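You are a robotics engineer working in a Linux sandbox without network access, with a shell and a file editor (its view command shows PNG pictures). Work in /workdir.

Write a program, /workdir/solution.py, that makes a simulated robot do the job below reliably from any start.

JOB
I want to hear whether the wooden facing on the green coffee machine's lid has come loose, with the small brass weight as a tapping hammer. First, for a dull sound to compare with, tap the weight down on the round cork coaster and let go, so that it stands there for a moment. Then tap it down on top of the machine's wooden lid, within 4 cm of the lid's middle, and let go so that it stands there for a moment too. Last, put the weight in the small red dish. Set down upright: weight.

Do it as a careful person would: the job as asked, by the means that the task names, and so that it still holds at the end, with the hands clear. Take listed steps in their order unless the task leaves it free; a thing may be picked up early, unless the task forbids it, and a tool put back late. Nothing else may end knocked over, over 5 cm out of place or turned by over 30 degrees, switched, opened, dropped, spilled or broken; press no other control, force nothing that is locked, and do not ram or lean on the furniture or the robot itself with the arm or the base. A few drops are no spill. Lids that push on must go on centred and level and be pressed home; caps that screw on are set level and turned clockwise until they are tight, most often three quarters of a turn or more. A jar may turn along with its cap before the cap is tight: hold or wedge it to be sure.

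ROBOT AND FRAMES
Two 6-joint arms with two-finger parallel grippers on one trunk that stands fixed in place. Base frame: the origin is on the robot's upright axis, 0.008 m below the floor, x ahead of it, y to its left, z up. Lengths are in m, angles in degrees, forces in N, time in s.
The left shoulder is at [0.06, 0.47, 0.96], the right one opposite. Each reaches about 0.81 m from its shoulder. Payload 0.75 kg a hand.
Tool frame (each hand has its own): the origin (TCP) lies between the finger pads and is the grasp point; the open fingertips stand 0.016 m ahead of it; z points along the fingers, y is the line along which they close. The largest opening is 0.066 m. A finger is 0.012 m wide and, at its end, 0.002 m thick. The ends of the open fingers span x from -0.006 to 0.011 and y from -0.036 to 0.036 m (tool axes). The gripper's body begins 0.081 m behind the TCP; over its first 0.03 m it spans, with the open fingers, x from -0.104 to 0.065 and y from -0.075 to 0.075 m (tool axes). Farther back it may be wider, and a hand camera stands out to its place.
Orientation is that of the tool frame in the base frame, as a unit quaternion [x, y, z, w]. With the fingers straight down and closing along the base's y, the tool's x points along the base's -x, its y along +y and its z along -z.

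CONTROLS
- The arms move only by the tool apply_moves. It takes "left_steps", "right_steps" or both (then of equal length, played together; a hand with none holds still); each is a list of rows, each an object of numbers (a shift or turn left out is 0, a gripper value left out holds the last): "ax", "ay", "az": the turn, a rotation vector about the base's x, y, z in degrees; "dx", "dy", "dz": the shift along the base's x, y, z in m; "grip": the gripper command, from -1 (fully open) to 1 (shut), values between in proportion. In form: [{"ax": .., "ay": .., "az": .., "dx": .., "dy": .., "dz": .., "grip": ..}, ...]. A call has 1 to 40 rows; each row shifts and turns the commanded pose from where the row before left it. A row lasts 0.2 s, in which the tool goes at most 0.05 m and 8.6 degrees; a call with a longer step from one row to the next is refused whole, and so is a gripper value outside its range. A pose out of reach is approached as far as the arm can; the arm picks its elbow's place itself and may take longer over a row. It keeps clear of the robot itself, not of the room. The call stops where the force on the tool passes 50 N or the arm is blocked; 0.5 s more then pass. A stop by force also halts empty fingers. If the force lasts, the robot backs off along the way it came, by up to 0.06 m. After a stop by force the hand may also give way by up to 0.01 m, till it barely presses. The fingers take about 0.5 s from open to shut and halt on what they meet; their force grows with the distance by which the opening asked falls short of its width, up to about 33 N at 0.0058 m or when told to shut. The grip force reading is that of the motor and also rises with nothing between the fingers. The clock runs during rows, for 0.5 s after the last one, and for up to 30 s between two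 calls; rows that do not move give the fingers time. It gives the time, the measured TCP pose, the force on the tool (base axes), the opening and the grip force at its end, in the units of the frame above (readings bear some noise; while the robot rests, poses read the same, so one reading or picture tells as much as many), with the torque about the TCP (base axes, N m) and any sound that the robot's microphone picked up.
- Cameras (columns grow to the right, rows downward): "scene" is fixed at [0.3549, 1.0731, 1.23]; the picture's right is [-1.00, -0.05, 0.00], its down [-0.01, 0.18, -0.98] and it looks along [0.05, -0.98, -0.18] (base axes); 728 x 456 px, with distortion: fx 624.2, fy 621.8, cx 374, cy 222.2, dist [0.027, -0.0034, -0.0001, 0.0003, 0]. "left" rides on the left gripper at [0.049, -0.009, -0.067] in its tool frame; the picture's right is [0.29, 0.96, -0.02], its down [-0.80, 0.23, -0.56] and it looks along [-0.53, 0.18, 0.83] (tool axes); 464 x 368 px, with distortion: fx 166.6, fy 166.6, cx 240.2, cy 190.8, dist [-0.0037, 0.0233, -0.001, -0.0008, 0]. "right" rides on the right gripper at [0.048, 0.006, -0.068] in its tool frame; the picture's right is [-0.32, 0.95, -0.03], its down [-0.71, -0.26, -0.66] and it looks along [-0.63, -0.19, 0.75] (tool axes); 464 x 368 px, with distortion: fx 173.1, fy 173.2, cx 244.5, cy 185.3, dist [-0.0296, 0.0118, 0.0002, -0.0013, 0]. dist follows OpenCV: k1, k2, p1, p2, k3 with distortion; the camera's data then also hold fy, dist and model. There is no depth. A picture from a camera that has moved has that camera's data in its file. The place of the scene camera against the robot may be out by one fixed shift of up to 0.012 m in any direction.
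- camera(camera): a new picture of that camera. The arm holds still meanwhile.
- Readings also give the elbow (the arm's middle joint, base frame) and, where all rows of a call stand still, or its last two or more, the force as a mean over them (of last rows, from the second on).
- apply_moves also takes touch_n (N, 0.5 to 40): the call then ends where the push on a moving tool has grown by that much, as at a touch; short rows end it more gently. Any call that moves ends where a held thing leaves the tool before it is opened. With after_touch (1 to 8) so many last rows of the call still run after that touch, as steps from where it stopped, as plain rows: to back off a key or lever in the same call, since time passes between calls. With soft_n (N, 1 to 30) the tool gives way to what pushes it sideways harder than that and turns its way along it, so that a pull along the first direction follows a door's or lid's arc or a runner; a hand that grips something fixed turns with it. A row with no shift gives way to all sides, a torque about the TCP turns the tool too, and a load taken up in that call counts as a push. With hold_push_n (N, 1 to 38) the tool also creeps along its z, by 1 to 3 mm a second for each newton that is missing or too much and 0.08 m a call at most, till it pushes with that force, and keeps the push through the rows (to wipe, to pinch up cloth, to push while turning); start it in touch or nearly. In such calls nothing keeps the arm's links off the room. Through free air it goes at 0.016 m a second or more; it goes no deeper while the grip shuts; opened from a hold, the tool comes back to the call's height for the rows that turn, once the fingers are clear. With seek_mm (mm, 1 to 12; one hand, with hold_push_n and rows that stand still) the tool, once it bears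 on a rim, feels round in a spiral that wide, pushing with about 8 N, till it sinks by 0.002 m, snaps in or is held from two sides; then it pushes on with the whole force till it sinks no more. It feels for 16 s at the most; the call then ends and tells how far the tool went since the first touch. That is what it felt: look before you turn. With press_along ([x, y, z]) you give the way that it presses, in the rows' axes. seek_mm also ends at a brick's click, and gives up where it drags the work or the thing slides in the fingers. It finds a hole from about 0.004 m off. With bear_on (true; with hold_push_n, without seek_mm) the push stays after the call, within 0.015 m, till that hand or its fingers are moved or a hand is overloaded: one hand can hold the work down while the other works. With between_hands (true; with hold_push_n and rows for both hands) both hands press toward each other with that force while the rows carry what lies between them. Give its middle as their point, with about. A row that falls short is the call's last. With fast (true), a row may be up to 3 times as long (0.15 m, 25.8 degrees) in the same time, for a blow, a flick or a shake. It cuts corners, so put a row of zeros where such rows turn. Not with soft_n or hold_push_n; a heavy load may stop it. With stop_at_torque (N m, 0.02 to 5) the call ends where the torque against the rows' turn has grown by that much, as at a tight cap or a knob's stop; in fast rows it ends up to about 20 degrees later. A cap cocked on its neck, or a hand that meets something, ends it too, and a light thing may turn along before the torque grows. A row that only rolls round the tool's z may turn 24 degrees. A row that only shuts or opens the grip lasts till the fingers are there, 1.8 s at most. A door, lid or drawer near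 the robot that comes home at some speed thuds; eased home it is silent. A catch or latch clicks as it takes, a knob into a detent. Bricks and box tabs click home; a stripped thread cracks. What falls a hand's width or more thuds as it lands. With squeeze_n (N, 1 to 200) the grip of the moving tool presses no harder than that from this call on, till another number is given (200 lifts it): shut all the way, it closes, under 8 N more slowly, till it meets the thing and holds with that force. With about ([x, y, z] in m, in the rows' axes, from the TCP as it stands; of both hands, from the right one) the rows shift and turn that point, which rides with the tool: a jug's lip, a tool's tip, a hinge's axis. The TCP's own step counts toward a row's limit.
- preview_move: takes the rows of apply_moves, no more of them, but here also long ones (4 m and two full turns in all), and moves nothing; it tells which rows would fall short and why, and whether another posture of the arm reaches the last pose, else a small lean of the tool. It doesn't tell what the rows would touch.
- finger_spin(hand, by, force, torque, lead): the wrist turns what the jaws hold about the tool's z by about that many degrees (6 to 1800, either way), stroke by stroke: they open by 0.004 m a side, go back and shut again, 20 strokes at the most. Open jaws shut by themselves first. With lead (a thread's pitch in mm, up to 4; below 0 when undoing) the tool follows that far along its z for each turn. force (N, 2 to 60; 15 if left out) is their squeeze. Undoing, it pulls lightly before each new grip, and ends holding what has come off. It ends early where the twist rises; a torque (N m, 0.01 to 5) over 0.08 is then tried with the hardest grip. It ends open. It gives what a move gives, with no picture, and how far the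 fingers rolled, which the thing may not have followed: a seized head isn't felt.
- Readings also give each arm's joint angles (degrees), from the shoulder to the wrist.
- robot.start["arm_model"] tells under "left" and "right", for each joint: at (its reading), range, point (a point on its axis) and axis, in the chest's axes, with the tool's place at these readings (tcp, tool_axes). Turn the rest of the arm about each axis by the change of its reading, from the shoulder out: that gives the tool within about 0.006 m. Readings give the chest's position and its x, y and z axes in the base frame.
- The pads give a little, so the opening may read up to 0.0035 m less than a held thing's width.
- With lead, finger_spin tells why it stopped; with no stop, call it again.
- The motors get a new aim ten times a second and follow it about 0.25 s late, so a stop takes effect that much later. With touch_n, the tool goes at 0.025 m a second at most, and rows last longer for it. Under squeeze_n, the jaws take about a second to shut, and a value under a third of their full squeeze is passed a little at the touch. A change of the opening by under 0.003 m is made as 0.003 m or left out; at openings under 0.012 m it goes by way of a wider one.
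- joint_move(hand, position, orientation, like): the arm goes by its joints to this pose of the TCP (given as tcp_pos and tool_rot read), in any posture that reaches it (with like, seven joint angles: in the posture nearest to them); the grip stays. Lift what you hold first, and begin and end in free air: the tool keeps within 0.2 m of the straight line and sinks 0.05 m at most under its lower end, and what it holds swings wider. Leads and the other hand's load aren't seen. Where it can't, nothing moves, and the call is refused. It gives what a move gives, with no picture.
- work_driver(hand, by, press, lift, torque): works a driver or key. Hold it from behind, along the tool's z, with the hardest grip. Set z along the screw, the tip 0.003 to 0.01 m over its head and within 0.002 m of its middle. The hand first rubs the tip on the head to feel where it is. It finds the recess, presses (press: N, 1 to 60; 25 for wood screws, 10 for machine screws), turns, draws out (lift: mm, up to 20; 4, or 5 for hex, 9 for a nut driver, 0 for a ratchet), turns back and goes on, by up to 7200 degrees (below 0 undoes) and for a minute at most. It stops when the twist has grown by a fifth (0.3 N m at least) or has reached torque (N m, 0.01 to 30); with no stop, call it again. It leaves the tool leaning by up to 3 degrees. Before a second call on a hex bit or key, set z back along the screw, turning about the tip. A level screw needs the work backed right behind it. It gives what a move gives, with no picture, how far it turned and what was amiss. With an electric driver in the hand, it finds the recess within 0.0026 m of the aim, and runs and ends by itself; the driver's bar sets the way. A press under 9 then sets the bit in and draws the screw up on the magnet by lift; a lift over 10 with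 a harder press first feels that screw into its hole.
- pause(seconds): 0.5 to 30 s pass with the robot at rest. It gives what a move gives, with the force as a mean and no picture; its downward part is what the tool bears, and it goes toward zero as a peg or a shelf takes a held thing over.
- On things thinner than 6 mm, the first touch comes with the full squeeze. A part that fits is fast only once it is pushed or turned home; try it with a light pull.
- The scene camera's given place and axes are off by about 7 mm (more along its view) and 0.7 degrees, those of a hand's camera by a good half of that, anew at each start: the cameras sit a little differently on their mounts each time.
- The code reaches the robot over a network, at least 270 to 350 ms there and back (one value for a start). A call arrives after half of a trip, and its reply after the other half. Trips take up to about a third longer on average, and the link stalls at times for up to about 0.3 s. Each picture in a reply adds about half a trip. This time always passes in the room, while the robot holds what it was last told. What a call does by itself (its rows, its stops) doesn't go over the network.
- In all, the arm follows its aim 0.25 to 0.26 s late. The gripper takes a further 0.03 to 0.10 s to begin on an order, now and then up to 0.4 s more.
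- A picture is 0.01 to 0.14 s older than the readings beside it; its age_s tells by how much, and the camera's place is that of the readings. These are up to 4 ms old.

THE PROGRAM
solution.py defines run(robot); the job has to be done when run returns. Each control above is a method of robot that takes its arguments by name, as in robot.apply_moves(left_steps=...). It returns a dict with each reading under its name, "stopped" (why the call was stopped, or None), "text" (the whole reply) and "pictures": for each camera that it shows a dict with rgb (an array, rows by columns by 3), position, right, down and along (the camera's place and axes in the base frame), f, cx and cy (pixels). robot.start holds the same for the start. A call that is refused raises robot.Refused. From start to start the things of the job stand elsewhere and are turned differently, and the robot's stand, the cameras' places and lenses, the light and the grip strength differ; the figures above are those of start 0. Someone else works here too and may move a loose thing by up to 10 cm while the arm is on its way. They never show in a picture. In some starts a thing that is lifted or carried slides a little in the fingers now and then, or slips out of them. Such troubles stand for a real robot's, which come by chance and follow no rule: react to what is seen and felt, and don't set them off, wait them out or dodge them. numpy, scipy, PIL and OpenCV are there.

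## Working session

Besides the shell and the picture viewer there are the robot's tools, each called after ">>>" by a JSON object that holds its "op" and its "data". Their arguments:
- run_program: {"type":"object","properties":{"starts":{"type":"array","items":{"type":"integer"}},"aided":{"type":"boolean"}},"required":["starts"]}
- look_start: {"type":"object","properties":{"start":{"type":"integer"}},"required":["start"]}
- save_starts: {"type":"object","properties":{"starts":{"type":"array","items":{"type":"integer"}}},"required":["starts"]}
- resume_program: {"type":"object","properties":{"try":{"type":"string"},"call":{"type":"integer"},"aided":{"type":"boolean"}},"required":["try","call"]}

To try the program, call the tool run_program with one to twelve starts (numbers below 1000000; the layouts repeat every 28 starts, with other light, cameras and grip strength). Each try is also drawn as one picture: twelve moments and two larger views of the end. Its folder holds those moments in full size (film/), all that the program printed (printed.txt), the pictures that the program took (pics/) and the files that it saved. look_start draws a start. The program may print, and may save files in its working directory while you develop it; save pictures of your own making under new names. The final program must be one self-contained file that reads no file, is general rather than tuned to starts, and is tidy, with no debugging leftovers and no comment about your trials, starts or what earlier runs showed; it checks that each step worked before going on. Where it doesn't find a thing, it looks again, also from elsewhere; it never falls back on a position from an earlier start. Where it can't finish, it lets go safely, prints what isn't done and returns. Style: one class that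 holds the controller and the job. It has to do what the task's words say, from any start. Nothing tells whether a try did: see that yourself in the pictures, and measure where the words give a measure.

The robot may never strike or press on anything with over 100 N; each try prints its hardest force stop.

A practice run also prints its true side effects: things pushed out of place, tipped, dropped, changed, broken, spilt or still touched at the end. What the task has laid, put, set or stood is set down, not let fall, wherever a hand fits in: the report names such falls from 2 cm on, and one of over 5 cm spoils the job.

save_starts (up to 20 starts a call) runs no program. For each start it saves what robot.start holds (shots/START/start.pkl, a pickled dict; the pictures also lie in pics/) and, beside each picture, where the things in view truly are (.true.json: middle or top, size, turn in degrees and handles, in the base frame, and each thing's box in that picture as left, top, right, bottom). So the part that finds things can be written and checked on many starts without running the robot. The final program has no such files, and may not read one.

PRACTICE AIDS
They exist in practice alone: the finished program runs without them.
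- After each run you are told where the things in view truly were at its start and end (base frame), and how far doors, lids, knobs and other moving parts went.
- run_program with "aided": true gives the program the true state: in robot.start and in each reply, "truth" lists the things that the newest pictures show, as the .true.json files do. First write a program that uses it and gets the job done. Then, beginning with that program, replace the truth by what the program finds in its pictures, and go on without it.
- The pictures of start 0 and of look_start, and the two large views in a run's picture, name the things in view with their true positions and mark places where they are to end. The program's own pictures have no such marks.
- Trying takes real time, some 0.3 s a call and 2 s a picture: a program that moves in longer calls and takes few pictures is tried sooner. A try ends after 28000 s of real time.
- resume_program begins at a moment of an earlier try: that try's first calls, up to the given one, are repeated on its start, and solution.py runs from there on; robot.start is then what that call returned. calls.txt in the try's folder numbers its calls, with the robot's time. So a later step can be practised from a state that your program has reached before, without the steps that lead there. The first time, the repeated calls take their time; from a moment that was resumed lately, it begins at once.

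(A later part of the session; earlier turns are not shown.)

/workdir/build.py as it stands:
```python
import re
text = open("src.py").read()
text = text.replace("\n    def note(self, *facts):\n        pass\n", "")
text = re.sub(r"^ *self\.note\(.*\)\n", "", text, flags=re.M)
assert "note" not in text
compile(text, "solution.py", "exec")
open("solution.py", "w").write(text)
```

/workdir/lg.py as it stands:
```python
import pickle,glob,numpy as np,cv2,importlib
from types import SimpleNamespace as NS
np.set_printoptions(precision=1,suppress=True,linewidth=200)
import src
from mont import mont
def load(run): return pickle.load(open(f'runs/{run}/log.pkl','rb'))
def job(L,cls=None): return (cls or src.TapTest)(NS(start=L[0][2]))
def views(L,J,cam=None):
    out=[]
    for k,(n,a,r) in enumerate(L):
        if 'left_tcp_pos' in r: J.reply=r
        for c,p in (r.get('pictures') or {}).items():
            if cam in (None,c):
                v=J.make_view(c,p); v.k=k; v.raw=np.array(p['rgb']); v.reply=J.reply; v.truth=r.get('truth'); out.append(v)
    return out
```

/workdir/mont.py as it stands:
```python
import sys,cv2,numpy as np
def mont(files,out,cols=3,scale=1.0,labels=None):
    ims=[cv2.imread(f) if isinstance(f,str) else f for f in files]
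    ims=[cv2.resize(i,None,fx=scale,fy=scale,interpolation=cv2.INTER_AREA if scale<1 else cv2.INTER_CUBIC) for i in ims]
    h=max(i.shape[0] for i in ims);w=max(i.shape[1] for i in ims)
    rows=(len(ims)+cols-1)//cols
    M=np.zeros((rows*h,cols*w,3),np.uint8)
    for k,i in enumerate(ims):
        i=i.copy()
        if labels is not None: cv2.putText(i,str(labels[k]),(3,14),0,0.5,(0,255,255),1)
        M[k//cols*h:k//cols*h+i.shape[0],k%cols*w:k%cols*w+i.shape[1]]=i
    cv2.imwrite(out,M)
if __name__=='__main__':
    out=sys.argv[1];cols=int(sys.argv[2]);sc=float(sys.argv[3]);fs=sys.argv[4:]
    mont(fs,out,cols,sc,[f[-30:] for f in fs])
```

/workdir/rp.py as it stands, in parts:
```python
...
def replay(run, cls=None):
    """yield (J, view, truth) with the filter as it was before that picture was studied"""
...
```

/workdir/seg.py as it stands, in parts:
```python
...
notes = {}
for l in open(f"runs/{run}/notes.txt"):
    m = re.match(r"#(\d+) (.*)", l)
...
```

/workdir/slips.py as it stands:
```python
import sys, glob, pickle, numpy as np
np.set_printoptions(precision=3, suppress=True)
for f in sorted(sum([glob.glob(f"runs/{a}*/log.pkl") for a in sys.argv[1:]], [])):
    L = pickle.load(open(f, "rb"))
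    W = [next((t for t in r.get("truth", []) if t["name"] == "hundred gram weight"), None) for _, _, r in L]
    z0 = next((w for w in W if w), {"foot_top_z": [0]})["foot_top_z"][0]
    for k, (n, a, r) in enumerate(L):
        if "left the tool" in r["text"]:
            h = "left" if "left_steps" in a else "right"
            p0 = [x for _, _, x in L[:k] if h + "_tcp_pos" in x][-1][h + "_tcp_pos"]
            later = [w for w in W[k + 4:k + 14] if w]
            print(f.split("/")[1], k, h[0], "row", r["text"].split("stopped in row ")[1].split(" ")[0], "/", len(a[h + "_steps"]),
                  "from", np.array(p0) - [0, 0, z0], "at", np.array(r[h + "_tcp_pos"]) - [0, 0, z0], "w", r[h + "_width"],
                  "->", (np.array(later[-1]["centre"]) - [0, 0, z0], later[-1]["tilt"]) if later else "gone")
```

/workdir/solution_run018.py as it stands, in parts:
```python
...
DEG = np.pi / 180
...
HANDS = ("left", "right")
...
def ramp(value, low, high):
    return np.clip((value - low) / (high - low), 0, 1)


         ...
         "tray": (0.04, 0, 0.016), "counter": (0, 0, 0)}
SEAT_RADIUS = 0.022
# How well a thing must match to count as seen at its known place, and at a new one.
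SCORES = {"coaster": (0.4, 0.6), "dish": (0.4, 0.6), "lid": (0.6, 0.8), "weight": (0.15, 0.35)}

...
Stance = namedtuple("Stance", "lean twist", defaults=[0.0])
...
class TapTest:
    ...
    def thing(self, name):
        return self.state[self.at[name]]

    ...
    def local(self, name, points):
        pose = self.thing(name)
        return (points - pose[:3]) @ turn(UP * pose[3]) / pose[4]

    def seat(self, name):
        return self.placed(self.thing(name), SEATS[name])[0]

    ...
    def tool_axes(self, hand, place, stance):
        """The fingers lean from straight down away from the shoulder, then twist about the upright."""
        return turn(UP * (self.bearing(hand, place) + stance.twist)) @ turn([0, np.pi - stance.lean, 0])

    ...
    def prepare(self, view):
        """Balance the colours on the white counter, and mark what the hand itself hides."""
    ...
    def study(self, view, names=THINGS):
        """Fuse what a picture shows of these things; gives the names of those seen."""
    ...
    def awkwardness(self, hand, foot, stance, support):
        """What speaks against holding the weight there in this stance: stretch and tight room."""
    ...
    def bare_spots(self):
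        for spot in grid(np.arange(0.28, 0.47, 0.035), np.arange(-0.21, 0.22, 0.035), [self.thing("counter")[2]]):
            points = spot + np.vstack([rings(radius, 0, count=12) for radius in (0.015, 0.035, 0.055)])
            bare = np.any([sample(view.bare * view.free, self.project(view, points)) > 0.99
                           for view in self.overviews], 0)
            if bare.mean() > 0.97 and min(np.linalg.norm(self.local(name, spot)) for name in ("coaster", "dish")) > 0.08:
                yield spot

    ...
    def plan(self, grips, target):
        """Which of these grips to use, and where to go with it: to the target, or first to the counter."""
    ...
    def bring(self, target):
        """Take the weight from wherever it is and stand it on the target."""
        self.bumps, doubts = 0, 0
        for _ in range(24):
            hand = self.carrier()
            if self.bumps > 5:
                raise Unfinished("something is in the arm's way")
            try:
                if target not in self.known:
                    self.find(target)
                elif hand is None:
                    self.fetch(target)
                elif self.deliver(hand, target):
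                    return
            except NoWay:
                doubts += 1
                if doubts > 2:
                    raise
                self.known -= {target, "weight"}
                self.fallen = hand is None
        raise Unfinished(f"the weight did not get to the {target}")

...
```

>>> {"op": "run_program", "data": {"starts": [87,88,71,74], "aided": true}}

```text
start 87: the program ran to its end; ended at 456 s after 262 calls; force stops 0; side effects: none; picture: runs/019_start87/film.png
truly, at the start (base frame, m): hundred gram weight middle [0.353, 0.023, 0.835], turned -72.0 degrees; cork coaster middle [0.403, -0.143, 0.821], turned -101.0 degrees; coffee machine middle [0.622, -0.053, 0.938], turned -96.0 degrees; garlic dish middle [0.439, 0.121, 0.835], turned -85.0 degrees; kettle lid middle [0.58, -0.233, 1.036], turned to -0.0 degrees (shut 0.0, open 82.0); pantry door latch bolt middle [0.295, -0.842, 1.02], slid to -0.0 (shut 0.0, open 0.013); pantry door handle middle [0.366, -0.876, 1.021], turned to -0.0 degrees (shut 0.0, open 38.0)
truly, at the end (base frame, m): hundred gram weight middle [0.44, 0.12, 0.841], turned -51.0 degrees; cork coaster middle [0.403, -0.143, 0.821], turned -101.0 degrees; coffee machine middle [0.622, -0.053, 0.938], turned -96.0 degrees; garlic dish middle [0.439, 0.121, 0.835], turned -85.0 degrees; kettle lid middle [0.58, -0.233, 1.036], turned to -0.0 degrees (shut 0.0, open 82.0); pantry door latch bolt middle [0.295, -0.842, 1.02], slid to -0.0 (shut 0.0, open 0.013); pantry door handle middle [0.366, -0.876, 1.021], turned to -0.0 degrees (shut 0.0, open 38.0)
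truly, parts that move: kettle lid turns from 0 (shut) to 82 (open) degrees: -0 at the start, -0 to -0 on the way, -0 at the end; pantry door latch bolt slides from 0 (shut) to 13 (open) mm: -0 at the start, -0 to -0 on the way, -0 at the end; pantry door handle turns from 0 (shut) to 38 (open) degrees: -0 at the start, -0 to -0 on the way, -0 at the end; capsule lid turns from 0 (shut) to 85 (open) degrees: -0 at the start, -0 to -0 on the way, -0 at the end; kettle switch turns from 0 (shut) to 14 (open) degrees: 0 at the start, 0 to 0 on the way, 0 at the end; coffee machine lungo button slides from 0 (shut) to 3 (open) mm: -0 at the start, -0 to -0 on the way, -0 at the end; coffee machine espresso button slides from 0 (shut) to 3 (open) mm: -0 at the start, -0 to -0 on the way, -0 at the end; coffee machine power button slides from 0 (shut) to 3 (open) mm: -0 at the start, -0 to -0 on the way, -0 at the end
Set down and let go: coaster.
The weight slipped out of the fingers.
Set down and let go: lid.
Set down and let go: dish.

start 88: the program ran to its end; ended at 266 s after 167 calls; force stops 0; side effects: none; picture: runs/019_start88/film.png
truly, at the start (base frame, m): hundred gram weight middle [0.307, -0.006, 0.805], turned -163.0 degrees; cork coaster middle [0.342, -0.11, 0.792], turned -128.0 degrees; coffee machine middle [0.615, 0.028, 0.903], turned -94.0 degrees; garlic dish middle [0.525, 0.214, 0.805], turned 87.0 degrees; pantry door latch bolt middle [0.337, -0.741, 0.983], slid to -0.0 (shut 0.0, open 0.012); capsule lid middle [0.55, 0.032, 1.021], turned to -0.0 degrees (shut 0.0, open 85.0); pantry door handle middle [0.406, -0.771, 0.983], turned to -0.0 degrees (shut 0.0, open 38.0); coffee machine power button middle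 [0.657, 0.054, 1.02], slid to -0.0 (shut 0.0, open 0.003); coffee machine espresso button middle [0.655, 0.025, 1.02], slid to -0.0 (shut 0.0, open 0.003); coffee machine lungo button middle [0.653, -0.004, 1.02], slid to -0.0 (shut 0.0, open 0.003)
truly, at the end (base frame, m): hundred gram weight middle [0.525, 0.215, 0.811], turned -134.0 degrees; cork coaster middle [0.344, -0.111, 0.792], turned -128.0 degrees; coffee machine middle [0.615, 0.028, 0.903], turned -94.0 degrees; garlic dish middle [0.525, 0.214, 0.805], turned 87.0 degrees; pantry door latch bolt middle [0.337, -0.741, 0.983], slid to -0.0 (shut 0.0, open 0.012); pantry door handle middle [0.406, -0.771, 0.983], turned to -0.0 degrees (shut 0.0, open 38.0)
truly, parts that move: pantry door latch bolt slides from 0 (shut) to 12 (open) mm: -0 at the start, -0 to -0 on the way, -0 at the end; capsule lid turns from 0 (shut) to 85 (open) degrees: -0 at the start, -0 to -0 on the way, -0 at the end; pantry door handle turns from 0 (shut) to 38 (open) degrees: -0 at the start, -0 to -0 on the way, -0 at the end; coffee machine power button slides from 0 (shut) to 3 (open) mm: -0 at the start, -0 to -0 on the way, -0 at the end; coffee machine espresso button slides from 0 (shut) to 3 (open) mm: -0 at the start, -0 to -0 on the way, -0 at the end; coffee machine lungo button slides from 0 (shut) to 3 (open) mm: -0 at the start, -0 to -0 on the way, -0 at the end; kettle lid turns from 0 (shut) to 82 (open) degrees: -0 at the start, -0 to -0 on the way, -0 at the end; kettle switch turns from 0 (shut) to 14 (open) degrees: 0 at the start, 0 to 0 on the way, 0 at the end
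Set down and let go: coaster.
Set down and let go: lid.
Set down and let go: dish.

start 71: the program ran to its end; ended at 316 s after 183 calls; force stops 0; side effects: none; picture: runs/019_start71/film.png
truly, at the start (base frame, m): hundred gram weight middle [0.338, 0.119, 0.843], turned 167.0 degrees; cork coaster middle [0.394, -0.056, 0.83], turned 44.0 degrees; coffee machine middle [0.66, -0.103, 0.946], turned -91.0 degrees; garlic dish middle [0.574, 0.064, 0.844], turned 107.0 degrees; kettle lid middle [0.635, -0.286, 1.043], turned to -0.0 degrees (shut 0.0, open 82.0); tap spout middle [0.658, 0.652, 1.09], turned to 0.0 degrees (shut 0.0, open 60.0)
truly, at the end (base frame, m): hundred gram weight middle [0.572, 0.065, 0.85], turned -179.0 degrees; cork coaster middle [0.394, -0.056, 0.83], turned 44.0 degrees; coffee machine middle [0.66, -0.103, 0.946], turned -91.0 degrees; garlic dish middle [0.573, 0.065, 0.844], turned 107.0 degrees; kettle lid middle [0.635, -0.286, 1.043], turned to -0.0 degrees (shut 0.0, open 82.0); tap spout middle [0.658, 0.652, 1.09], turned to 0.0 degrees (shut 0.0, open 60.0)
truly, parts that move: kettle lid turns from 0 (shut) to 82 (open) degrees: -0 at the start, -0 to -0 on the way, -0 at the end; tap spout turns from 0 (shut) to 60 (open) degrees: 0 at the start, 0 to 0 on the way, 0 at the end; capsule lid turns from 0 (shut) to 85 (open) degrees: -0 at the start, -0 to -0 on the way, -0 at the end; kettle switch turns from 0 (shut) to 14 (open) degrees: 0 at the start, 0 to 0 on the way, 0 at the end; coffee machine lungo button slides from 0 (shut) to 3 (open) mm: -0 at the start, -0 to -0 on the way, -0 at the end; coffee machine espresso button slides from 0 (shut) to 3 (open) mm: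 -0 at the start, -0 to -0 on the way, -0 at the end; coffee machine power button slides from 0 (shut) to 3 (open) mm: -0 at the start, -0 to -0 on the way, -0 at the end; dishwasher programme dial turns from 0 (shut) to 120 (open) degrees: 0 at the start, 0 to 0 on the way, 0 at the end
Set down and let go: coaster.
Set down and let go: lid.
Set down and let go: dish.

start 74: the program ran to its end; ended at 283 s after 167 calls; force stops 0; side effects: none; picture: runs/019_start74/film.png
truly, at the start (base frame, m): hundred gram weight middle [0.408, 0.202, 0.828], turned 112.0 degrees; cork coaster middle [0.347, -0.016, 0.815], turned 153.0 degrees; coffee machine middle [0.571, 0.012, 0.93], turned -94.0 degrees; garlic dish middle [0.542, 0.21, 0.829], turned 115.0 degrees; capsule lid middle [0.504, 0.016, 1.05], turned to -0.0 degrees (shut 0.0, open 85.0); pantry door latch bolt middle [0.305, -0.804, 1.011], slid to -0.0 (shut 0.0, open 0.012); coffee machine power button middle [0.614, 0.038, 1.049], slid to -0.0 (shut 0.0, open 0.003); coffee machine espresso button middle [0.612, 0.009, 1.049], slid to -0.0 (shut 0.0, open 0.003); pantry door handle middle [0.374, -0.84, 1.011], turned to -0.0 degrees (shut 0.0, open 38.0); coffee machine lungo button middle [0.61, -0.021, 1.049], slid to -0.0 (shut 0.0, open 0.003); kettle lid middle [0.603, -0.215, 1.026], turned to -0.0 degrees (shut 0.0, open 82.0)
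truly, at the end (base frame, m): hundred gram weight middle [0.54, 0.211, 0.835], turned 127.0 degrees; cork coaster middle [0.347, -0.017, 0.815], turned 154.0 degrees; coffee machine middle [0.571, 0.012, 0.93], turned -94.0 degrees; garlic dish middle [0.54, 0.212, 0.829], turned 115.0 degrees; pantry door latch bolt middle [0.305, -0.804, 1.011], slid to -0.0 (shut 0.0, open 0.012); pantry door handle middle [0.374, -0.84, 1.011], turned to -0.0 degrees (shut 0.0, open 38.0); kettle lid middle [0.603, -0.215, 1.026], turned to -0.0 degrees (shut 0.0, open 82.0)
truly, parts that move: capsule lid turns from 0 (shut) to 85 (open) degrees: -0 at the start, -0 to -0 on the way, -0 at the end; pantry door latch bolt slides from 0 (shut) to 12 (open) mm: -0 at the start, -0 to -0 on the way, -0 at the end; coffee machine power button slides from 0 (shut) to 3 (open) mm: -0 at the start, -0 to -0 on the way, -0 at the end; coffee machine espresso button slides from 0 (shut) to 3 (open) mm: -0 at the start, -0 to -0 on the way, -0 at the end; pantry door handle turns from 0 (shut) to 38 (open) degrees: -0 at the start, -0 to -0 on the way, -0 at the end; coffee machine lungo button slides from 0 (shut) to 3 (open) mm: -0 at the start, -0 to -0 on the way, -0 at the end; kettle lid turns from 0 (shut) to 82 (open) degrees: -0 at the start, -0 to -0 on the way, -0 at the end; kettle switch turns from 0 (shut) to 14 (open) degrees: 0 at the start, 0 to 0 on the way, 0 at the end
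Set down and let go: coaster.
Set down and let go: lid.
Set down and let go: dish.
```

```bash
cd /workdir && python3 build.py && md5sum solution.py solution_run018.py && python3 slips.py 019; grep -h -o "^#[0-9]* [a-z]* \|held.*w0\.[0-9]*" runs/019_start88/notes.txt | grep -B1 held | grep -v "^--" | paste - - | head -40; grep -A12 -B8 "left the tool" runs/019_start87/notes.txt | cut -c1-330
```

```text
1c0ba9b1174f75ccd86c36176c2af027  solution.py
1c0ba9b1174f75ccd86c36176c2af027  solution_run018.py
019_start87 78 r row 8 / 8 from [ 0.399 -0.135  0.029] at [ 0.397 -0.136  0.094] w 0.0 -> (array([ 0.391, -0.065,  0.012]), 91)
#42 left 	held[-4.5  1.  -1.6] tilt0 w0.0218
#44 left 	held[-5.   0.4 -0.8] tilt1 w0.0218
#46 left 	held[-5.   0.6 -2.1] tilt0 w0.0218
#78 left 	held[-0.3  4.8 -3. ] tilt3 w0.0218
#80 left 	held[-0.7  4.9 -4.3] tilt1 w0.0218
#82 left 	held[ 0.1  5.6 -4.2] tilt1 w0.0218
#111 left 	held[-0.8  4.3 -5.1] tilt2 w0.0215
#113 left 	held[-1.1  4.  -5.8] tilt1 w0.0215
#115 left 	held[-1.7  3.6 -7.2] tilt2 w0.0215
#149 left 	held[-0.9  5.7 -1.9] tilt1 w0.0215
#151 left 	held[-1.1  6.2 -1.2] tilt1 w0.0215
#153 left 	held[-0.6  6.9 -1.7] tilt2 w0.0215
#66 right c:1.00 (n16 s0 r0.1 e0.1) d:0.92 (n18 s1 r0.2 e-0.2) l:0.27 w:0.89 <+1.16 220> (n35 s1 r0.3 e-0.2)  | c[1.3 4.7 3.2] d[2.  3.6 3.4] w[1.2 5.5 3. ]
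#68 right c:1.00 (n19 s0 r0.1 e0.0) l:0.36 w:0.91 <+1.40 220> (n36 s1 r0.4 e-0.2)  | c[1.2 4.8 3.3] w[1.  5.4 3.4]
#70 right c:1.00 (n31 s0 r0.2 e-0.1) d:0.17 l:0.32 w:0.89 <+1.87 220> (n38 s1 r0.6 e-0.3)  | c[1.2 4.8 2.9] w[1.  5.4 3. ]
#72 right c:1.00 (n32 s0 r0.3 e-0.1) d:0.21 l:0.37 w:0.89 <+2.35 220> (n42 s1 r0.5 e-0.5)  | c[1.  4.7 2.5] w[1.  5.4 2.4]
#73 pinch [-1.7 -1.4 -3.6] F [-7.9, -7.8, 5.1] 0.0655 ([0.406, -0.142, 0.84], 0.824, 0)
#74 pinch [-2.2 -1.6 -2.3] F [-1.5, -0.8, 5.0] 0.0655 ([0.406, -0.142, 0.84], 0.824, 0)
#75 pinch [-0.3 -1.2 -0.5] F [3.1, 3.1, 4.9] 0.0655 ([0.406, -0.142, 0.84], 0.824, 0)
#76 right c:1.00 (n29 s1 r0.4 e-0.1) l:0.36 w:0.87 <+2.71 220> (n46 s1 r0.9 e-0.4)  | c[1.  4.7 1.5] w[1.  5.4 1.5]
#78 apply_moves t=133.0 !! ['stopped in row 8 (right hand): the held thing left the tool; the commanded pose is now the measured one']
#83 right c:1.00 (n14 s1 r0.2 e0.2) d:0.95 (n22 s1 r0.2 e-0.2) l:0.36 w:0.86 (Mn19 s0 r1.5 e-0.0)  | c[0.8 4.2 1.3] d[1.9 3.9 1.6]
#87 right c:1.00 (n36 s0 r0.1 e0.1) d:0.95 (n36 s0 r0.1 e-0.1) l:0.76 w:0.91 (Mn29 s0 r0.5 e-0.2)  | c[0.9 4.4 1.5] d[1.9 3.9 1.8] w[ 3.3 -0.4  2.5]
#90 right c:1.00 d:0.80 (n35 s1 r0.2 e-0.4) w:0.93 <-0.62 110> (Mn44 s0 r0.8 e-0.2)  | c[0.9 4.4 1.3] d[1.9 3.9 1.6] w[ 1.1 -0.8  2.5]
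#90 PLAN counter left cost 31.8 [ 44.  -0. -40.] counter lying weight [280.  175.  819.3] t 151.6 k 1.041 ([0.391, -0.065, 0.83], 0.817, 91, -172.0)
#95 left c:0.99 (n31 s1 r0.1 e-0.0) l:0.23 w:0.87 (n21 s4 r0.7 e-0.4)  | c[0.9 4.2 1.6] w[ 2.  -0.1  1.6]
#97 left c:0.99 (n28 s0 r0.1 e-0.0) w:0.79 <-0.72 110> (n25 s11 r0.5 e-0.2)  | c[1.4 3.5 1.5] w[ 2.2 -1.4  2.6]
#99 left c:0.99 (n24 s0 r0.1 e-0.0) w:0.79 <-0.94 110> (n24 s1 r0.3 e-0.2)  | c[1.7 3.3 1.3] w[ 2.4 -1.7  2.5]
#101 left c:0.98 (n14 s0 r0.1 e0.2) w:0.74 <-1.01 110> (n24 s1 r0.3 e-0.4)  | c[1.8 3.3 0.9] w[ 2.6 -1.8  2.2]
#102 pinch [-0.1  1.  -3. ] F [-9.0, 14.1, 4.5] 0.0659 ([0.391, -0.065, 0.83], 0.817, 91, -172.0)
#103 pinch [-1.2  0.5  1. ] F [-4.7, 4.5, 4.8] 0.0659 ([0.391, -0.065, 0.83], 0.817, 91, -172.0)
#104 left c:0.80 w:0.78 <-1.29 110> (n29 s2 r0.7 e-0.6)  | w[ 2.9 -2.   1.7]
#106 PLAN counter left cost 29.4 [-40.] counter lying weight [280.  175.  818.6] t 188.0 k 1.037 ([0.392, -0.062, 0.883], 0.87, 89, -150.0)
```

```bash
cd /workdir && cat > place.py <<'EOF'
"""true offsets of the weight from coaster / lid / dish in the picture after each release (aided logs)"""
import sys, glob, pickle, numpy as np
np.set_printoptions(precision=1, suppress=True)
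for f in sorted(sum([glob.glob(f"runs/{a}*/log.pkl") for a in sys.argv[1:]], [])):
    L = pickle.load(open(f, "rb")); T = {}; out = []
    for k, (n, a, r) in enumerate(L):
        T.update({t["name"]: t for t in r.get("truth", [])})
        if n == "camera" and L[k - 1][0] == "pause" and L[k - 1][1]["seconds"] == 1.5:
            w = T["hundred gram weight"]
            d = {x: np.array(w["centre"]) - T[x]["centre"] for x in ("cork coaster", "capsule lid", "garlic dish") if x in T}
            x = min(d, key=lambda x: np.linalg.norm(d[x]))
            if np.linalg.norm(d[x]) < 0.05: out.append(f"{x.split()[1]} {np.hypot(*d[x][:2]) * 1e3:.0f}mm tilt{w['tilt']}")
    print(f.split("/")[1], out)
EOF
python3 place.py 016 019
python3 - <<'EOF'
import glob, cv2, numpy as np
ims=[]
for d,n in (("runs/018_start88",44),("runs/019_start88",44),("runs/018_start87",39),("runs/019_start87",39)):
    calls=[l.split() for l in open(d+"/calls.txt") if l[0].isdigit()]
    pics=[f for f in sorted(glob.glob(d+"/pics/*.png")) if "/000_" not in f]
    cams=[k+1 for k,c in enumerate(calls) if c[-1]=="camera"]
    print(d,[c for c in cams if 30<c<56])
    b=min(range(len(cams)),key=lambda i:abs(cams[i]-n))
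    im=cv2.imread(pics[b])[40:300,100:380]; cv2.putText(im,f"{d[5:]} #{cams[b]}",(2,250),0,.6,(0,255,255),2); ims.append(im)
cv2.imwrite("tmp/b.png",np.hstack(ims))
EOF
```

```text
016_start41 ['coaster 2mm tilt0', 'lid 11mm tilt0', 'dish 1mm tilt0']
016_start42 ['coaster 2mm tilt0', 'lid 13mm tilt0', 'dish 1mm tilt0']
016_start45 ['coaster 2mm tilt0', 'lid 7mm tilt0', 'dish 1mm tilt0']
016_start46 ['coaster 2mm tilt0', 'lid 11mm tilt0', 'dish 1mm tilt0']
016_start49 ['coaster 4mm tilt0', 'lid 7mm tilt0', 'dish 0mm tilt0']
016_start50 ['coaster 2mm tilt0', 'lid 7mm tilt0', 'dish 4mm tilt0']
016_start51 ['coaster 1mm tilt0', 'lid 6mm tilt0', 'dish 3mm tilt0']
016_start52 ['coaster 6mm tilt0', 'lid 9mm tilt0', 'dish 1mm tilt0']
016_start53 ['coaster 1mm tilt0', 'lid 10mm tilt0', 'dish 2mm tilt0']
016_start64 ['coaster 4mm tilt0', 'lid 11mm tilt0', 'dish 2mm tilt0']
019_start71 ['coaster 5mm tilt0', 'lid 11mm tilt0', 'dish 1mm tilt0']
019_start74 ['coaster 1mm tilt0', 'lid 11mm tilt0', 'dish 1mm tilt0']
019_start87 ['coaster 3mm tilt0', 'lid 10mm tilt0', 'dish 1mm tilt0']
019_start88 ['coaster 2mm tilt0', 'lid 9mm tilt0', 'dish 1mm tilt0']
runs/018_start88 [34, 36, 38, 40, 44, 51, 54]
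runs/019_start88 [32, 34, 38, 42, 44, 46]
runs/018_start87 [31, 33, 35, 39, 48, 51, 55]
runs/019_start87 [31, 33, 35, 38, 43, 45, 47]
```

```bash
cd /workdir && grep "PLAN counter" runs/01[5-9]_*/notes.txt | sed 's/runs\///; s/\/notes.txt//' | cut -c1-135 | grep lying; echo; grep -h "PLAN counter" runs/01[69]_*/notes.txt | grep -v lying | cut -c1-100 | awk 'NR%2==0'; cat rp.py; cat t14.py | head -60
```

```text
015_start41:#59 PLAN counter left cost 68.1 [-40.  157.5  48. ] counter lying weight [350.  -35.  792.9] t 106.8 k 0.992 ([0.454, -0.08
015_start41:#78 PLAN counter left cost 75.0 [-48.  159.6  42. ] counter lying weight [315.  -35.  791.2] t 149.6 k 0.996 ([0.454, -0.08
015_start41:#97 PLAN counter left cost 32.3 [42.] counter lying weight [315.  -35.  790.9] t 190.2 k 0.998 ([0.45, -0.051, 0.858], 0.84
015_start41:#190 PLAN counter right cost 46.6 [-24.  150.4  48. ] coaster lying weight [ 315.  -140.   790.4] t 354.6 k 0.995 ([0.321, 
015_start41:#201 PLAN counter right cost 52.5 [-20.  153.4  48. ] coaster lying weight [ 315.  -140.   790.3] t 376.6 k 0.995 ([0.321, 
015_start41:#214 PLAN counter right cost 27.9 [48.] coaster lying weight [ 315.  -140.   789.6] t 399.2 k 0.995 ([0.32, -0.234, 0.873],
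015_start41:#303 PLAN counter left cost 42.2 [ 48.  -0. -40.] counter lying weight [350.  210.  788.4] t 557.2 k 0.992 ([0.674, 0.083, 
015_start41:#318 PLAN counter left cost 33.7 [-40.] counter lying weight [350.  210.  788.6] t 580.5 k 0.991 ([0.641, 0.106, 0.851], 0.
015_start41:#323 PLAN counter left cost 33.7 [-40.] counter lying weight [350.  210.  788.6] t 590.9 k 0.991 ([0.402, 0.256, 0.989], 0.
015_start58:#164 PLAN counter left cost 34.4 [ 44.   38.5 -40. ] counter lying weight [315.  210.  782.6] t 287.0 k 1.005 ([0.338, 0.09
015_start58:#179 PLAN counter left cost 25.4 [-40.] counter lying weight [315.  210.  782.3] t 314.6 k 1.005 ([0.337, 0.094, 0.86], 0.8
016_start42:#157 PLAN counter left cost 40.6 [ 48.  -72.6 -40. ] counter lying weight [280.  210.  800.6] t 263.7 k 1.014 ([0.398, 0.08
016_start42:#173 PLAN counter left cost 25.4 [-40.] counter lying weight [280.  210.  800.5] t 296.2 k 1.012 ([0.411, 0.114, 0.876], 0.
016_start45:#152 PLAN counter left cost 36.7 [ 48.   26.8 -40. ] counter lying weight [280.  210.  803.4] t 261.3 k 1.009 ([0.289, 0.00
016_start45:#166 PLAN counter left cost 25.7 [-40.] counter lying weight [280.  210.  804.1] t 288.6 k 1.005 ([0.289, 0.004, 0.88], 0.8
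016_start50:#86 PLAN counter right cost 38.7 [-24.  -0.  48.] counter lying weight [ 420.  -210.   786.9] t 148.5 k 0.991 ([0.348, -0.0
016_start50:#103 PLAN counter right cost 28.6 [48.] counter lying weight [ 420.  -210.   785.8] t 181.2 k 0.996 ([0.348, -0.056, 0.859]
016_start64:#122 PLAN counter right cost 72.7 [ 48.  -81.1 -40. ] counter lying weight [ 280.  -140.   788.4] t 210.6 k 0.999 ([0.419, 
016_start64:#136 PLAN counter right cost 28.2 [-40.] counter lying weight [ 280.  -140.   788.3] t 238.1 k 0.995 ([0.394, -0.144, 0.862
019_start87:#90 PLAN counter left cost 31.8 [ 44.  -0. -40.] counter lying weight [280.  175.  819.3] t 151.6 k 1.041 ([0.391, -0.065, 
019_start87:#106 PLAN counter left cost 29.4 [-40.] counter lying weight [280.  175.  818.6] t 188.0 k 1.037 ([0.392, -0.062, 0.883], 0

#110 PLAN counter left cost 6.6 [34.] lid weight [385.    0.  800.4] t 186.8 k 1.014 ([0.52, 0.062, 
#102 PLAN counter right cost 6.8 [28.] lid weight [350. -70. 803.] t 173.8 k 1.010 ([0.5, -0.086, 1.
#137 PLAN counter left cost 7.4 [34.] lid weight [385.  140.  816.1] t 235.9 k 1.031 ([0.476, 0.036,
#112 PLAN counter left cost 8.3 [46.] lid weight [420.   35.  805.1] t 179.4 k 1.024 ([0.568, 0.044,
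#214 PLAN counter right cost 7.1 [34.] lid weight [385.  -70.  786.3] t 362.6 k 0.996 ([0.54, -0.074
#107 PLAN counter right cost 7.7 [36.] lid weight [350.  -35.  797.1] t 187.6 k 1.009 ([0.566, -0.11
#113 PLAN counter right cost 50.2 [22.] lid weight [350.   70.  785.9] t 204.6 k 0.991 ([0.479, -0.0
#115 PLAN counter right cost 7.6 [40.] lid weight [385.  -70.  798.1] t 200.4 k 1.024 ([0.542, -0.04
#103 PLAN counter right cost 9.0 [40.  0. 40.] lid weight [385.   35.  829.1] t 175.4 k 1.038 ([0.58
#95 PLAN counter left cost 8.2 [36.  0. 36.] lid weight [350. 105. 817.] t 160.7 k 1.021 ([0.493, 0.
#179 PLAN counter right cost 8.7 [40.  0. 40.] lid weight [350.  -35.  818.5] t 311.6 k 1.037 ([0.54
#96 PLAN counter left cost 7.3 [36.  0. 36.] lid weight [385.   0. 792.] t 153.3 k 1.008 ([0.542, 0.
from lg import *
from src import *
def replay(run, cls=None):
    """yield (J, view, truth) with the filter as it was before that picture was studied"""
    L=load(run);J=job(L,cls);S=pickle.load(open(f'runs/{run}/snaps.pkl','rb'));T={};TT=[];R=[];last=None
    for n,a,r in L:
        T={**T,**{t['name']:t for t in r.get('truth',[])}};TT.append(T)
        if 'left_tcp_pos' in r: last=r
        R.append(last)
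    for s in S.values():
        k=s['k'];J.reply=R[k];J.state,J.cov,J.known,J.support,J.form,J.white=s['state'].copy(),s['cov'].copy(),set(s['known']),s['support'],s['form'],dict(s['white'])
        for h in HANDS: J.arms[h].held=s['held'][h]
        v=J.make_view(s['camera'],L[k][2]['pictures'][s['camera']]);v.k=k
        yield J,v,TT[k]
from src import *
import pickle, glob
np.set_printoptions(precision=0, suppress=True, linewidth=220)
rows = []
starts = [pickle.load(open(f"shots/{k}/start.pkl", "rb")) for k in range(40)] + [pickle.load(open("runs/014_start61/log.pkl", "rb"))[0][2]]
for st in starts:
    J = TapTest(SimpleNamespace(start=st))
    for hand in HANDS:
        v = J.make_view(hand, st["pictures"][hand]); out = []
        for lean in (22, 40, 48):
            place = np.array([0.5, 0, 1.0]); s = Stance(lean * DEG); A = J.tool_axes(hand, place, s)
            for f in (0.5, 0.65):
                hd = J.bearing(hand, place); sl = UP - np.tan(s.lean * f) * np.array([np.cos(hd), np.sin(hd), 0])
                for h in (0.085, 0.05, 0.03):
                    out.append(J.project(v, PINCH + (-PINCH_HEIGHT * UP - h * sl) @ A, v.mount)[1])
        rows.append(out)
rows = np.array(rows)
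print("61 right", rows[-1])
for q in (0, 5, 25, 50, 100): print(q, np.percentile(rows, q, axis=0))
```

```bash
cd /workdir && cat lg.py && cat > t15.py <<'EOF'
import sys, re
from rp import *
np.set_printoptions(precision=0, suppress=True, linewidth=220)
def variant(w, far):
    def drawback(self, spot):
        carry, to_dish = (np.hypot(*self.local(name, spot)[:2]) for name in ("weight", "dish"))
        return 8 * carry + w * ramp(spot[0], far, 0.28) + 4 * ramp(to_dish, 0.17, 0.08)
    return drawback
for run in sys.argv[1:]:
    notes = open(f"runs/{run}/notes.txt").read().split("\n")
    ks = {int(l.split()[0][1:]) for l in notes if " PLAN counter" in l and len(l.split("[")[1].split("]")[0].split()) == 3}
    over = []; 
    for J, v, T in replay(run):
        if v.camera in HANDS and v.k < 26 and v.k not in [o.k for o in over]:
            J.prepare(v); over.append(v)
        if v.k in ks and v.k > 26:
            J.overviews = over; J.study(v)
            for a in J.arms.values(): a.parked = False
            foot = J.thing("weight")[:3]
            grips = [g for h in HANDS for g in J.grips(h, foot, J.support, J.form, range(-90, 91, 30))]
            out = []
            for w, far in ((1.5, .35), (4, .37), (6, .385)):
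                TapTest.drawback = variant(w, far)
                try:
                    g, goal = J.plan(grips, "dish")
                    out.append(f"{g.hand[0]} {np.r_[g.stance, g.upright] / DEG} {J.seat(goal)[:2] * 1e3} awk {J.awkwardness(g.hand, J.seat(goal), Stance(g.upright), goal):.1f}")
                except NoWay: out.append("none")
            print(run, v.k, J.form[:5], foot[:2] * 1e3, "dish", J.seat("dish")[:2] * 1e3, "lid", J.seat("lid")[:2] * 1e3, " | ".join(out), flush=True)
EOF
nproc; for r in 015_start41 015_start58 016_start42 016_start45 016_start50 016_start64 019_start87 019_start71; do timeout 500 python3 t15.py $r > tmp/$r.txt 2>&1 & done; wait; cat tmp/01[5-9]_start*.txt
```

```text
import pickle,glob,numpy as np,cv2,importlib
from types import SimpleNamespace as NS
np.set_printoptions(precision=1,suppress=True,linewidth=200)
import src
from mont import mont
def load(run): return pickle.load(open(f'runs/{run}/log.pkl','rb'))
def job(L,cls=None): return (cls or src.TapTest)(NS(start=L[0][2]))
def views(L,J,cam=None):
    out=[]
    for k,(n,a,r) in enumerate(L):
        if 'left_tcp_pos' in r: J.reply=r
        for c,p in (r.get('pictures') or {}).items():
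            if cam in (None,c):
                v=J.make_view(c,p); v.k=k; v.raw=np.array(p['rgb']); v.reply=J.reply; v.truth=r.get('truth'); out.append(v)
    return out
2
015_start41 59 weigh [458. -88.] dish [352. 122.] lid [ 551. -108.] r [ 46. -60.  46.] [385. -70.] awk 1.9 | r [ 46. -60.  46.] [385. -70.] awk 1.9 | r [ 46. -60.  46.] [385. -70.] awk 1.9
015_start41 190 weigh [ 318. -230.] dish [354. 120.] lid [ 552. -110.] r [22.  0. 22.] [354. 120.] awk 0.0 | r [22.  0. 22.] [354. 120.] awk 0.0 | r [22.  0. 22.] [354. 120.] awk 0.0
015_start41 201 weigh [ 328. -230.] dish [354. 120.] lid [ 552. -110.] r [22.  0. 22.] [354. 120.] awk 0.0 | r [22.  0. 22.] [354. 120.] awk 0.0 | r [22.  0. 22.] [354. 120.] awk 0.0
015_start41 293 weigh [684.  82.] dish [353. 119.] lid [ 552. -112.] l [48.  0. 48.] [385. -70.] awk 3.0 | l [48.  0. 48.] [385. -70.] awk 3.0 | l [48.  0. 48.] [385. -70.] awk 3.0
015_start58 100 weigh [545. -50.] dish [538. 103.] lid [547. -47.] r [34.  0. 34.] [385. -35.] awk 0.4 | r [34.  0. 34.] [385. -35.] awk 0.4 | r [34.  0. 34.] [385. -35.] awk 0.4
015_start58 164 weigh [344.  81.] dish [538. 103.] lid [546. -46.] l [22.  0. 22.] [538. 103.] awk 0.0 | l [22.  0. 22.] [538. 103.] awk 0.0 | l [22.  0. 22.] [538. 103.] awk 0.0
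016_start42 97 weigh [536.  43.] dish [546. 182.] lid [539.  40.] l [34.  0. 34.] [385.   0.] awk 0.4 | l [34.  0. 34.] [385.   0.] awk 0.4 | l [34.  0. 34.] [385.   0.] awk 0.4
016_start42 157 lying [393.  82.] dish [546. 182.] lid [538.  41.] l [ 48. -73. -40.] [280. 210.] awk 2.4 | l [ 48. -73. -40.] [280. 210.] awk 2.4 | l [ 48. -73. -40.] [280. 210.] awk 2.4
016_start45 90 weigh [522. -77.] dish [556.  68.] lid [520. -78.] r [28.  0. 28.] [350. -70.] awk 0.1 | r [28.  0. 28.] [385.  70.] awk 0.1 | r [28.  0. 28.] [385.  70.] awk 0.1
016_start45 152 weigh [296.  -9.] dish [557.  69.] lid [519. -77.] l [20.  0. 20.] [557.  69.] awk 0.0 | l [20.  0. 20.] [557.  69.] awk 0.0 | l [20.  0. 20.] [557.  69.] awk 0.0
016_start50 86 lying [344. -65.] dish [588.  85.] lid [557. -60.] r [-24.  -0.  48.] [385. -70.] awk 3.0 | r [-24.  -0.  48.] [385. -70.] awk 3.0 | r [-24.  -0.  48.] [385. -70.] awk 3.0
016_start50 202 weigh [560. -60.] dish [588.  86.] lid [558. -60.] r [34.  0. 34.] [420.  35.] awk 0.4 | r [34.  0. 34.] [420.  35.] awk 0.4 | r [34.  0. 34.] [420.  35.] awk 0.4
016_start64 96 weigh [500. -40.] dish [396. 169.] lid [502. -38.] r [28.  0. 28.] [350.   0.] awk 0.1 | r [28.  0. 28.] [350.   0.] awk 0.1 | r [28.  0. 28.] [350.   0.] awk 0.1
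016_start64 122 weigh [ 422. -156.] dish [395. 168.] lid [501. -39.] r [48.  0. 48.] [350. -70.] awk 3.0 | r [48.  0. 48.] [350. -70.] awk 3.0 | r [48.  0. 48.] [350. -70.] awk 3.0
019_start71 103 weigh [579. -99.] dish [570.  67.] lid [580. -98.] r [40.  0. 40.] [385.  35.] awk 0.8 | r [40.  0. 40.] [385.  35.] awk 0.8 | r [40.  0. 40.] [385.  35.] awk 0.8
019_start87 90 weigh [394. -65.] dish [441. 125.] lid [555. -44.] l [18.  0. 18.] [441. 125.] awk 0.2 | l [18.  0. 18.] [441. 125.] awk 0.2 | l [18.  0. 18.] [441. 125.] awk 0.2
019_start87 179 weigh [547. -46.] dish [439. 124.] lid [546. -46.] r [40.  0. 40.] [350. -35.] awk 0.8 | r [40.  0. 40.] [385. -35.] awk 0.8 | r [40.  0. 40.] [385. -35.] awk 0.8
```

```bash
cd /workdir && cat > t16.py <<'EOF'
import sys
from rp import *
np.set_printoptions(precision=0, suppress=True, linewidth=220)
for run in sys.argv[1:]:
    over = []
    for J, v, T in replay(run):
        if v.camera in HANDS and v.k < 26 and v.k not in [o.k for o in over]:
            J.prepare(v); over.append(v)
        if v.k > 60: break
    J.overviews = over
    spots = np.array(list(J.bare_spots()))
    print(run, "dish", J.seat("dish") * 1e3, "coaster", J.seat("coaster")[:2] * 1e3, "lid", J.seat("lid")[:2] * 1e3, "shoulder", J.arms["left"].points[1] * 1e3)
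    for x in np.arange(0.28, 0.47, 0.035):
        line = ""
        for hand in HANDS[::-1]:
            for y in np.arange(-0.21, 0.36, 0.035):
                s = np.array([x, y, J.thing("counter")[2]]); a = J.awkwardness(hand, s, Stance(-40 * DEG), "counter")
                bare = (np.linalg.norm(spots - s, axis=1) < 0.001).any()
                if (hand == "right" and y < 0.01) or (hand == "left" and y > -0.01): line += (f"{min(a, 99):4.0f}" if np.isfinite(a) else "   .") + ("*" if bare else " ")
            line += " | "
        print(f"{x:.3f}", line)
EOF
python3 t16.py 016_start42 016_start45 016_start64 019_start87 019_start71 019_start88
```

```text
016_start42 dish [546. 181. 807.] coaster [305. -91.] lid [539.  39.] shoulder [ 60. 470. 960.]
0.280    2    2    .    .    .    .    .* |    .*   .    .    .    .    2    2*   2    2    2    2  | 
0.315   37   11*   .    .    .    .    .* |    .*   .    .    .*   .*   .*   .*   4    2    2    2  | 
0.350   86    .*   .    .    .    .    .* |    .*   .*   .*   .*   .*   .*   .*   6    3    2    2  | 
0.385    .    .*   .*   .    .    .*   .* |    .*   .*   .*   .*   .*   .*   .*   .    .    4    2  | 
0.420    .    .*   .*   .*   .*   .*   .* |    .*   .    .    .*   .*   .*   .*   .    .    9    2  | 
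0.455    .    .*   .*   .*   .*   .*   .  |    .    .    .    .    .*   .*   .*   .    .    .    .  | 
016_start45 dish [555.  66. 812.] coaster [ 280. -135.] lid [519. -80.] shoulder [ 60. 470. 960.]
0.280    5    2    .    .    .    .*   .* |    .*   .*   .*   .    .*   2*   2*   2    2    2    2  | 
0.315    .    .    .    .    .    .*   .* |    .*   .*   .*   .    .*   2*   2*   2    2    2    2  | 
0.350    .*   .    .    .    .*   .*   .* |    .*   .*   .*   .*   .*   .*   2*   2    2    2    2  | 
0.385    .*   .*   .*   .*   .*   .*   .* |    .*   .*   .*   .*   .*   .*   .*   .    2    2    2  | 
0.420    .*   .*   .    .    .    .    .  |    .    .*   .*   .*   .*   .*   .*   .    .    2    2  | 
0.455    .    .    .    .    .    .    .  |    .    .*   .*   .*   .*   .*   .*   .    .    .    .  | 
016_start64 dish [397. 170. 794.] coaster [259.  57.] lid [504. -38.] shoulder [ 60. 470. 960.]
0.280    .*   7*   2*   .*   .*   .*   .  |    .    .    .    .    6   11*   6*   .    .    .    2  | 
0.315    .*   .*   .*   .*   .*   .*   .  |    .    .    .    .    .*  11*  11*   .    .    6    2  | 
0.350    .*   .*   .*   .*   .*   .*   .* |    .*   .*   .    .    .    .   11   11    9    3    2  | 
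0.385    .*   .*   .*   .*   .    .    .  |    .    .*   .*   .    .    .    .   31   11    4    2  | 
0.420    .    .    .*   .*   .    .    .  |    .    .    .*   .    .    .    .    .    .    2    2  | 
0.455    .    .    .    .    .    .    .  |    .    .    .*   .*   .    .    .    .    .    .    .  | 
019_start87 dish [442. 125. 827.] coaster [ 405. -138.] lid [556. -44.] shoulder [ 60. 470. 960.]
0.280    2    2    .    .    .    .*   .* |    .*   .*   .*   .*   .*   2*  12   10    3    2    2  | 
0.315    .*   .*   .*   .*   .*   .*   .* |    .*   .*   .*   .*   .*   .*   .*   .   10    2    2  | 
0.350    .*   .    .    .    .*   .*   .* |    .*   .    .*   .*   .*   .*   .*   .    7    2    2  | 
0.385    .    .    .    .    .    .*   .* |    .*   .*   .    .    .    .    .*   .    2    2    2  | 
0.420    .    .    .    .    .    .*   .* |    .*   .*   .    .    .    .    .*   .    .    .    2  | 
0.455    .    .    .    .    .    .    .  |    .    .    .    .    .    .    .*   .    .    .    .  | 
019_start71 dish [568.  64. 838.] coaster [390. -57.] lid [ 581. -102.] shoulder [ 60. 470. 960.]
0.280    2    2    .    .    .    .    .  |    .    .    .*   .*   .    2    2    2    2    2    2  | 
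0.315    2*   .*   .*   .    .    .    .* |    .*   .*   .*   .    .*   .*   2*   2    2    2    2  | 
0.350    .*   .*   .*   .    .    .    .  |    .    .*   .*   .    .*   .*   .*   2    2    2    2  | 
0.385    .*   .*   .    .    .    .    .  |    .    .*   .*   .*   .*   .*   .*   .    .    2    2  | 
0.420    .*   .*   .    .    .    .    .  |    .    .*   .*   .*   .*   .*   .*   .    .    .    .  | 
0.455    .*   .*   .    .    .    .    .  |    .    .*   .*   .*   .*   .*   .*   .    .    .    .  | 
019_start88 dish [526. 208. 797.] coaster [ 344. -115.] lid [542.  28.] shoulder [ 60. 470. 960.]
0.280    2    2    2    .    .    .    .  |    .    .    .    .*   2*   2*   2*   2    2    2    2  | 
0.315   31*   8    .    .    .    .    .  |    .    .    .*   .*   .*   .*   .*   2    2    2    2  | 
0.350   92*   .    .    .    .    .    .* |    .*   .*   .*   .*   .*   .*   .*   6    .    5    2  | 
0.385    .*   .    .    .    .    .*   .* |    .*   .*   .*   .*   .*   .*   .*   .    .    .    2  | 
0.420    .*   .*   .    .    .*   .*   .  |    .    .    .*   .*   .*   .*   .*   .    .    .    2  | 
0.455    .    .*   .*   .*   .*   .    .  |    .    .    .    .    .*   .    .    .    .    .    .  | 
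```

```bash
cd /workdir && python3 - <<'EOF'
t = open("src.py").read()
for a, b in (("        for _ in range(24):\n", "        for _ in range(ATTEMPTS):\n"),
             ("SEAT_RADIUS = 0.022\n", "SEAT_RADIUS = 0.022\nATTEMPTS = 40  # at taking the weight up or setting it down, for each step of the job\n")):
    assert t.count(a) == 1; t = t.replace(a, b)
open("src.py", "w").write(t)
EOF
python3 build.py && diff solution_run018.py solution.py; md5sum solution.py
```

```text
87a88
> ATTEMPTS = 40  # at taking the weight up or setting it down, for each step of the job
1038c1039
<         for _ in range(24):
---
>         for _ in range(ATTEMPTS):
7dcdf367c06696e0bbb30273e0e3beae  solution.py
```

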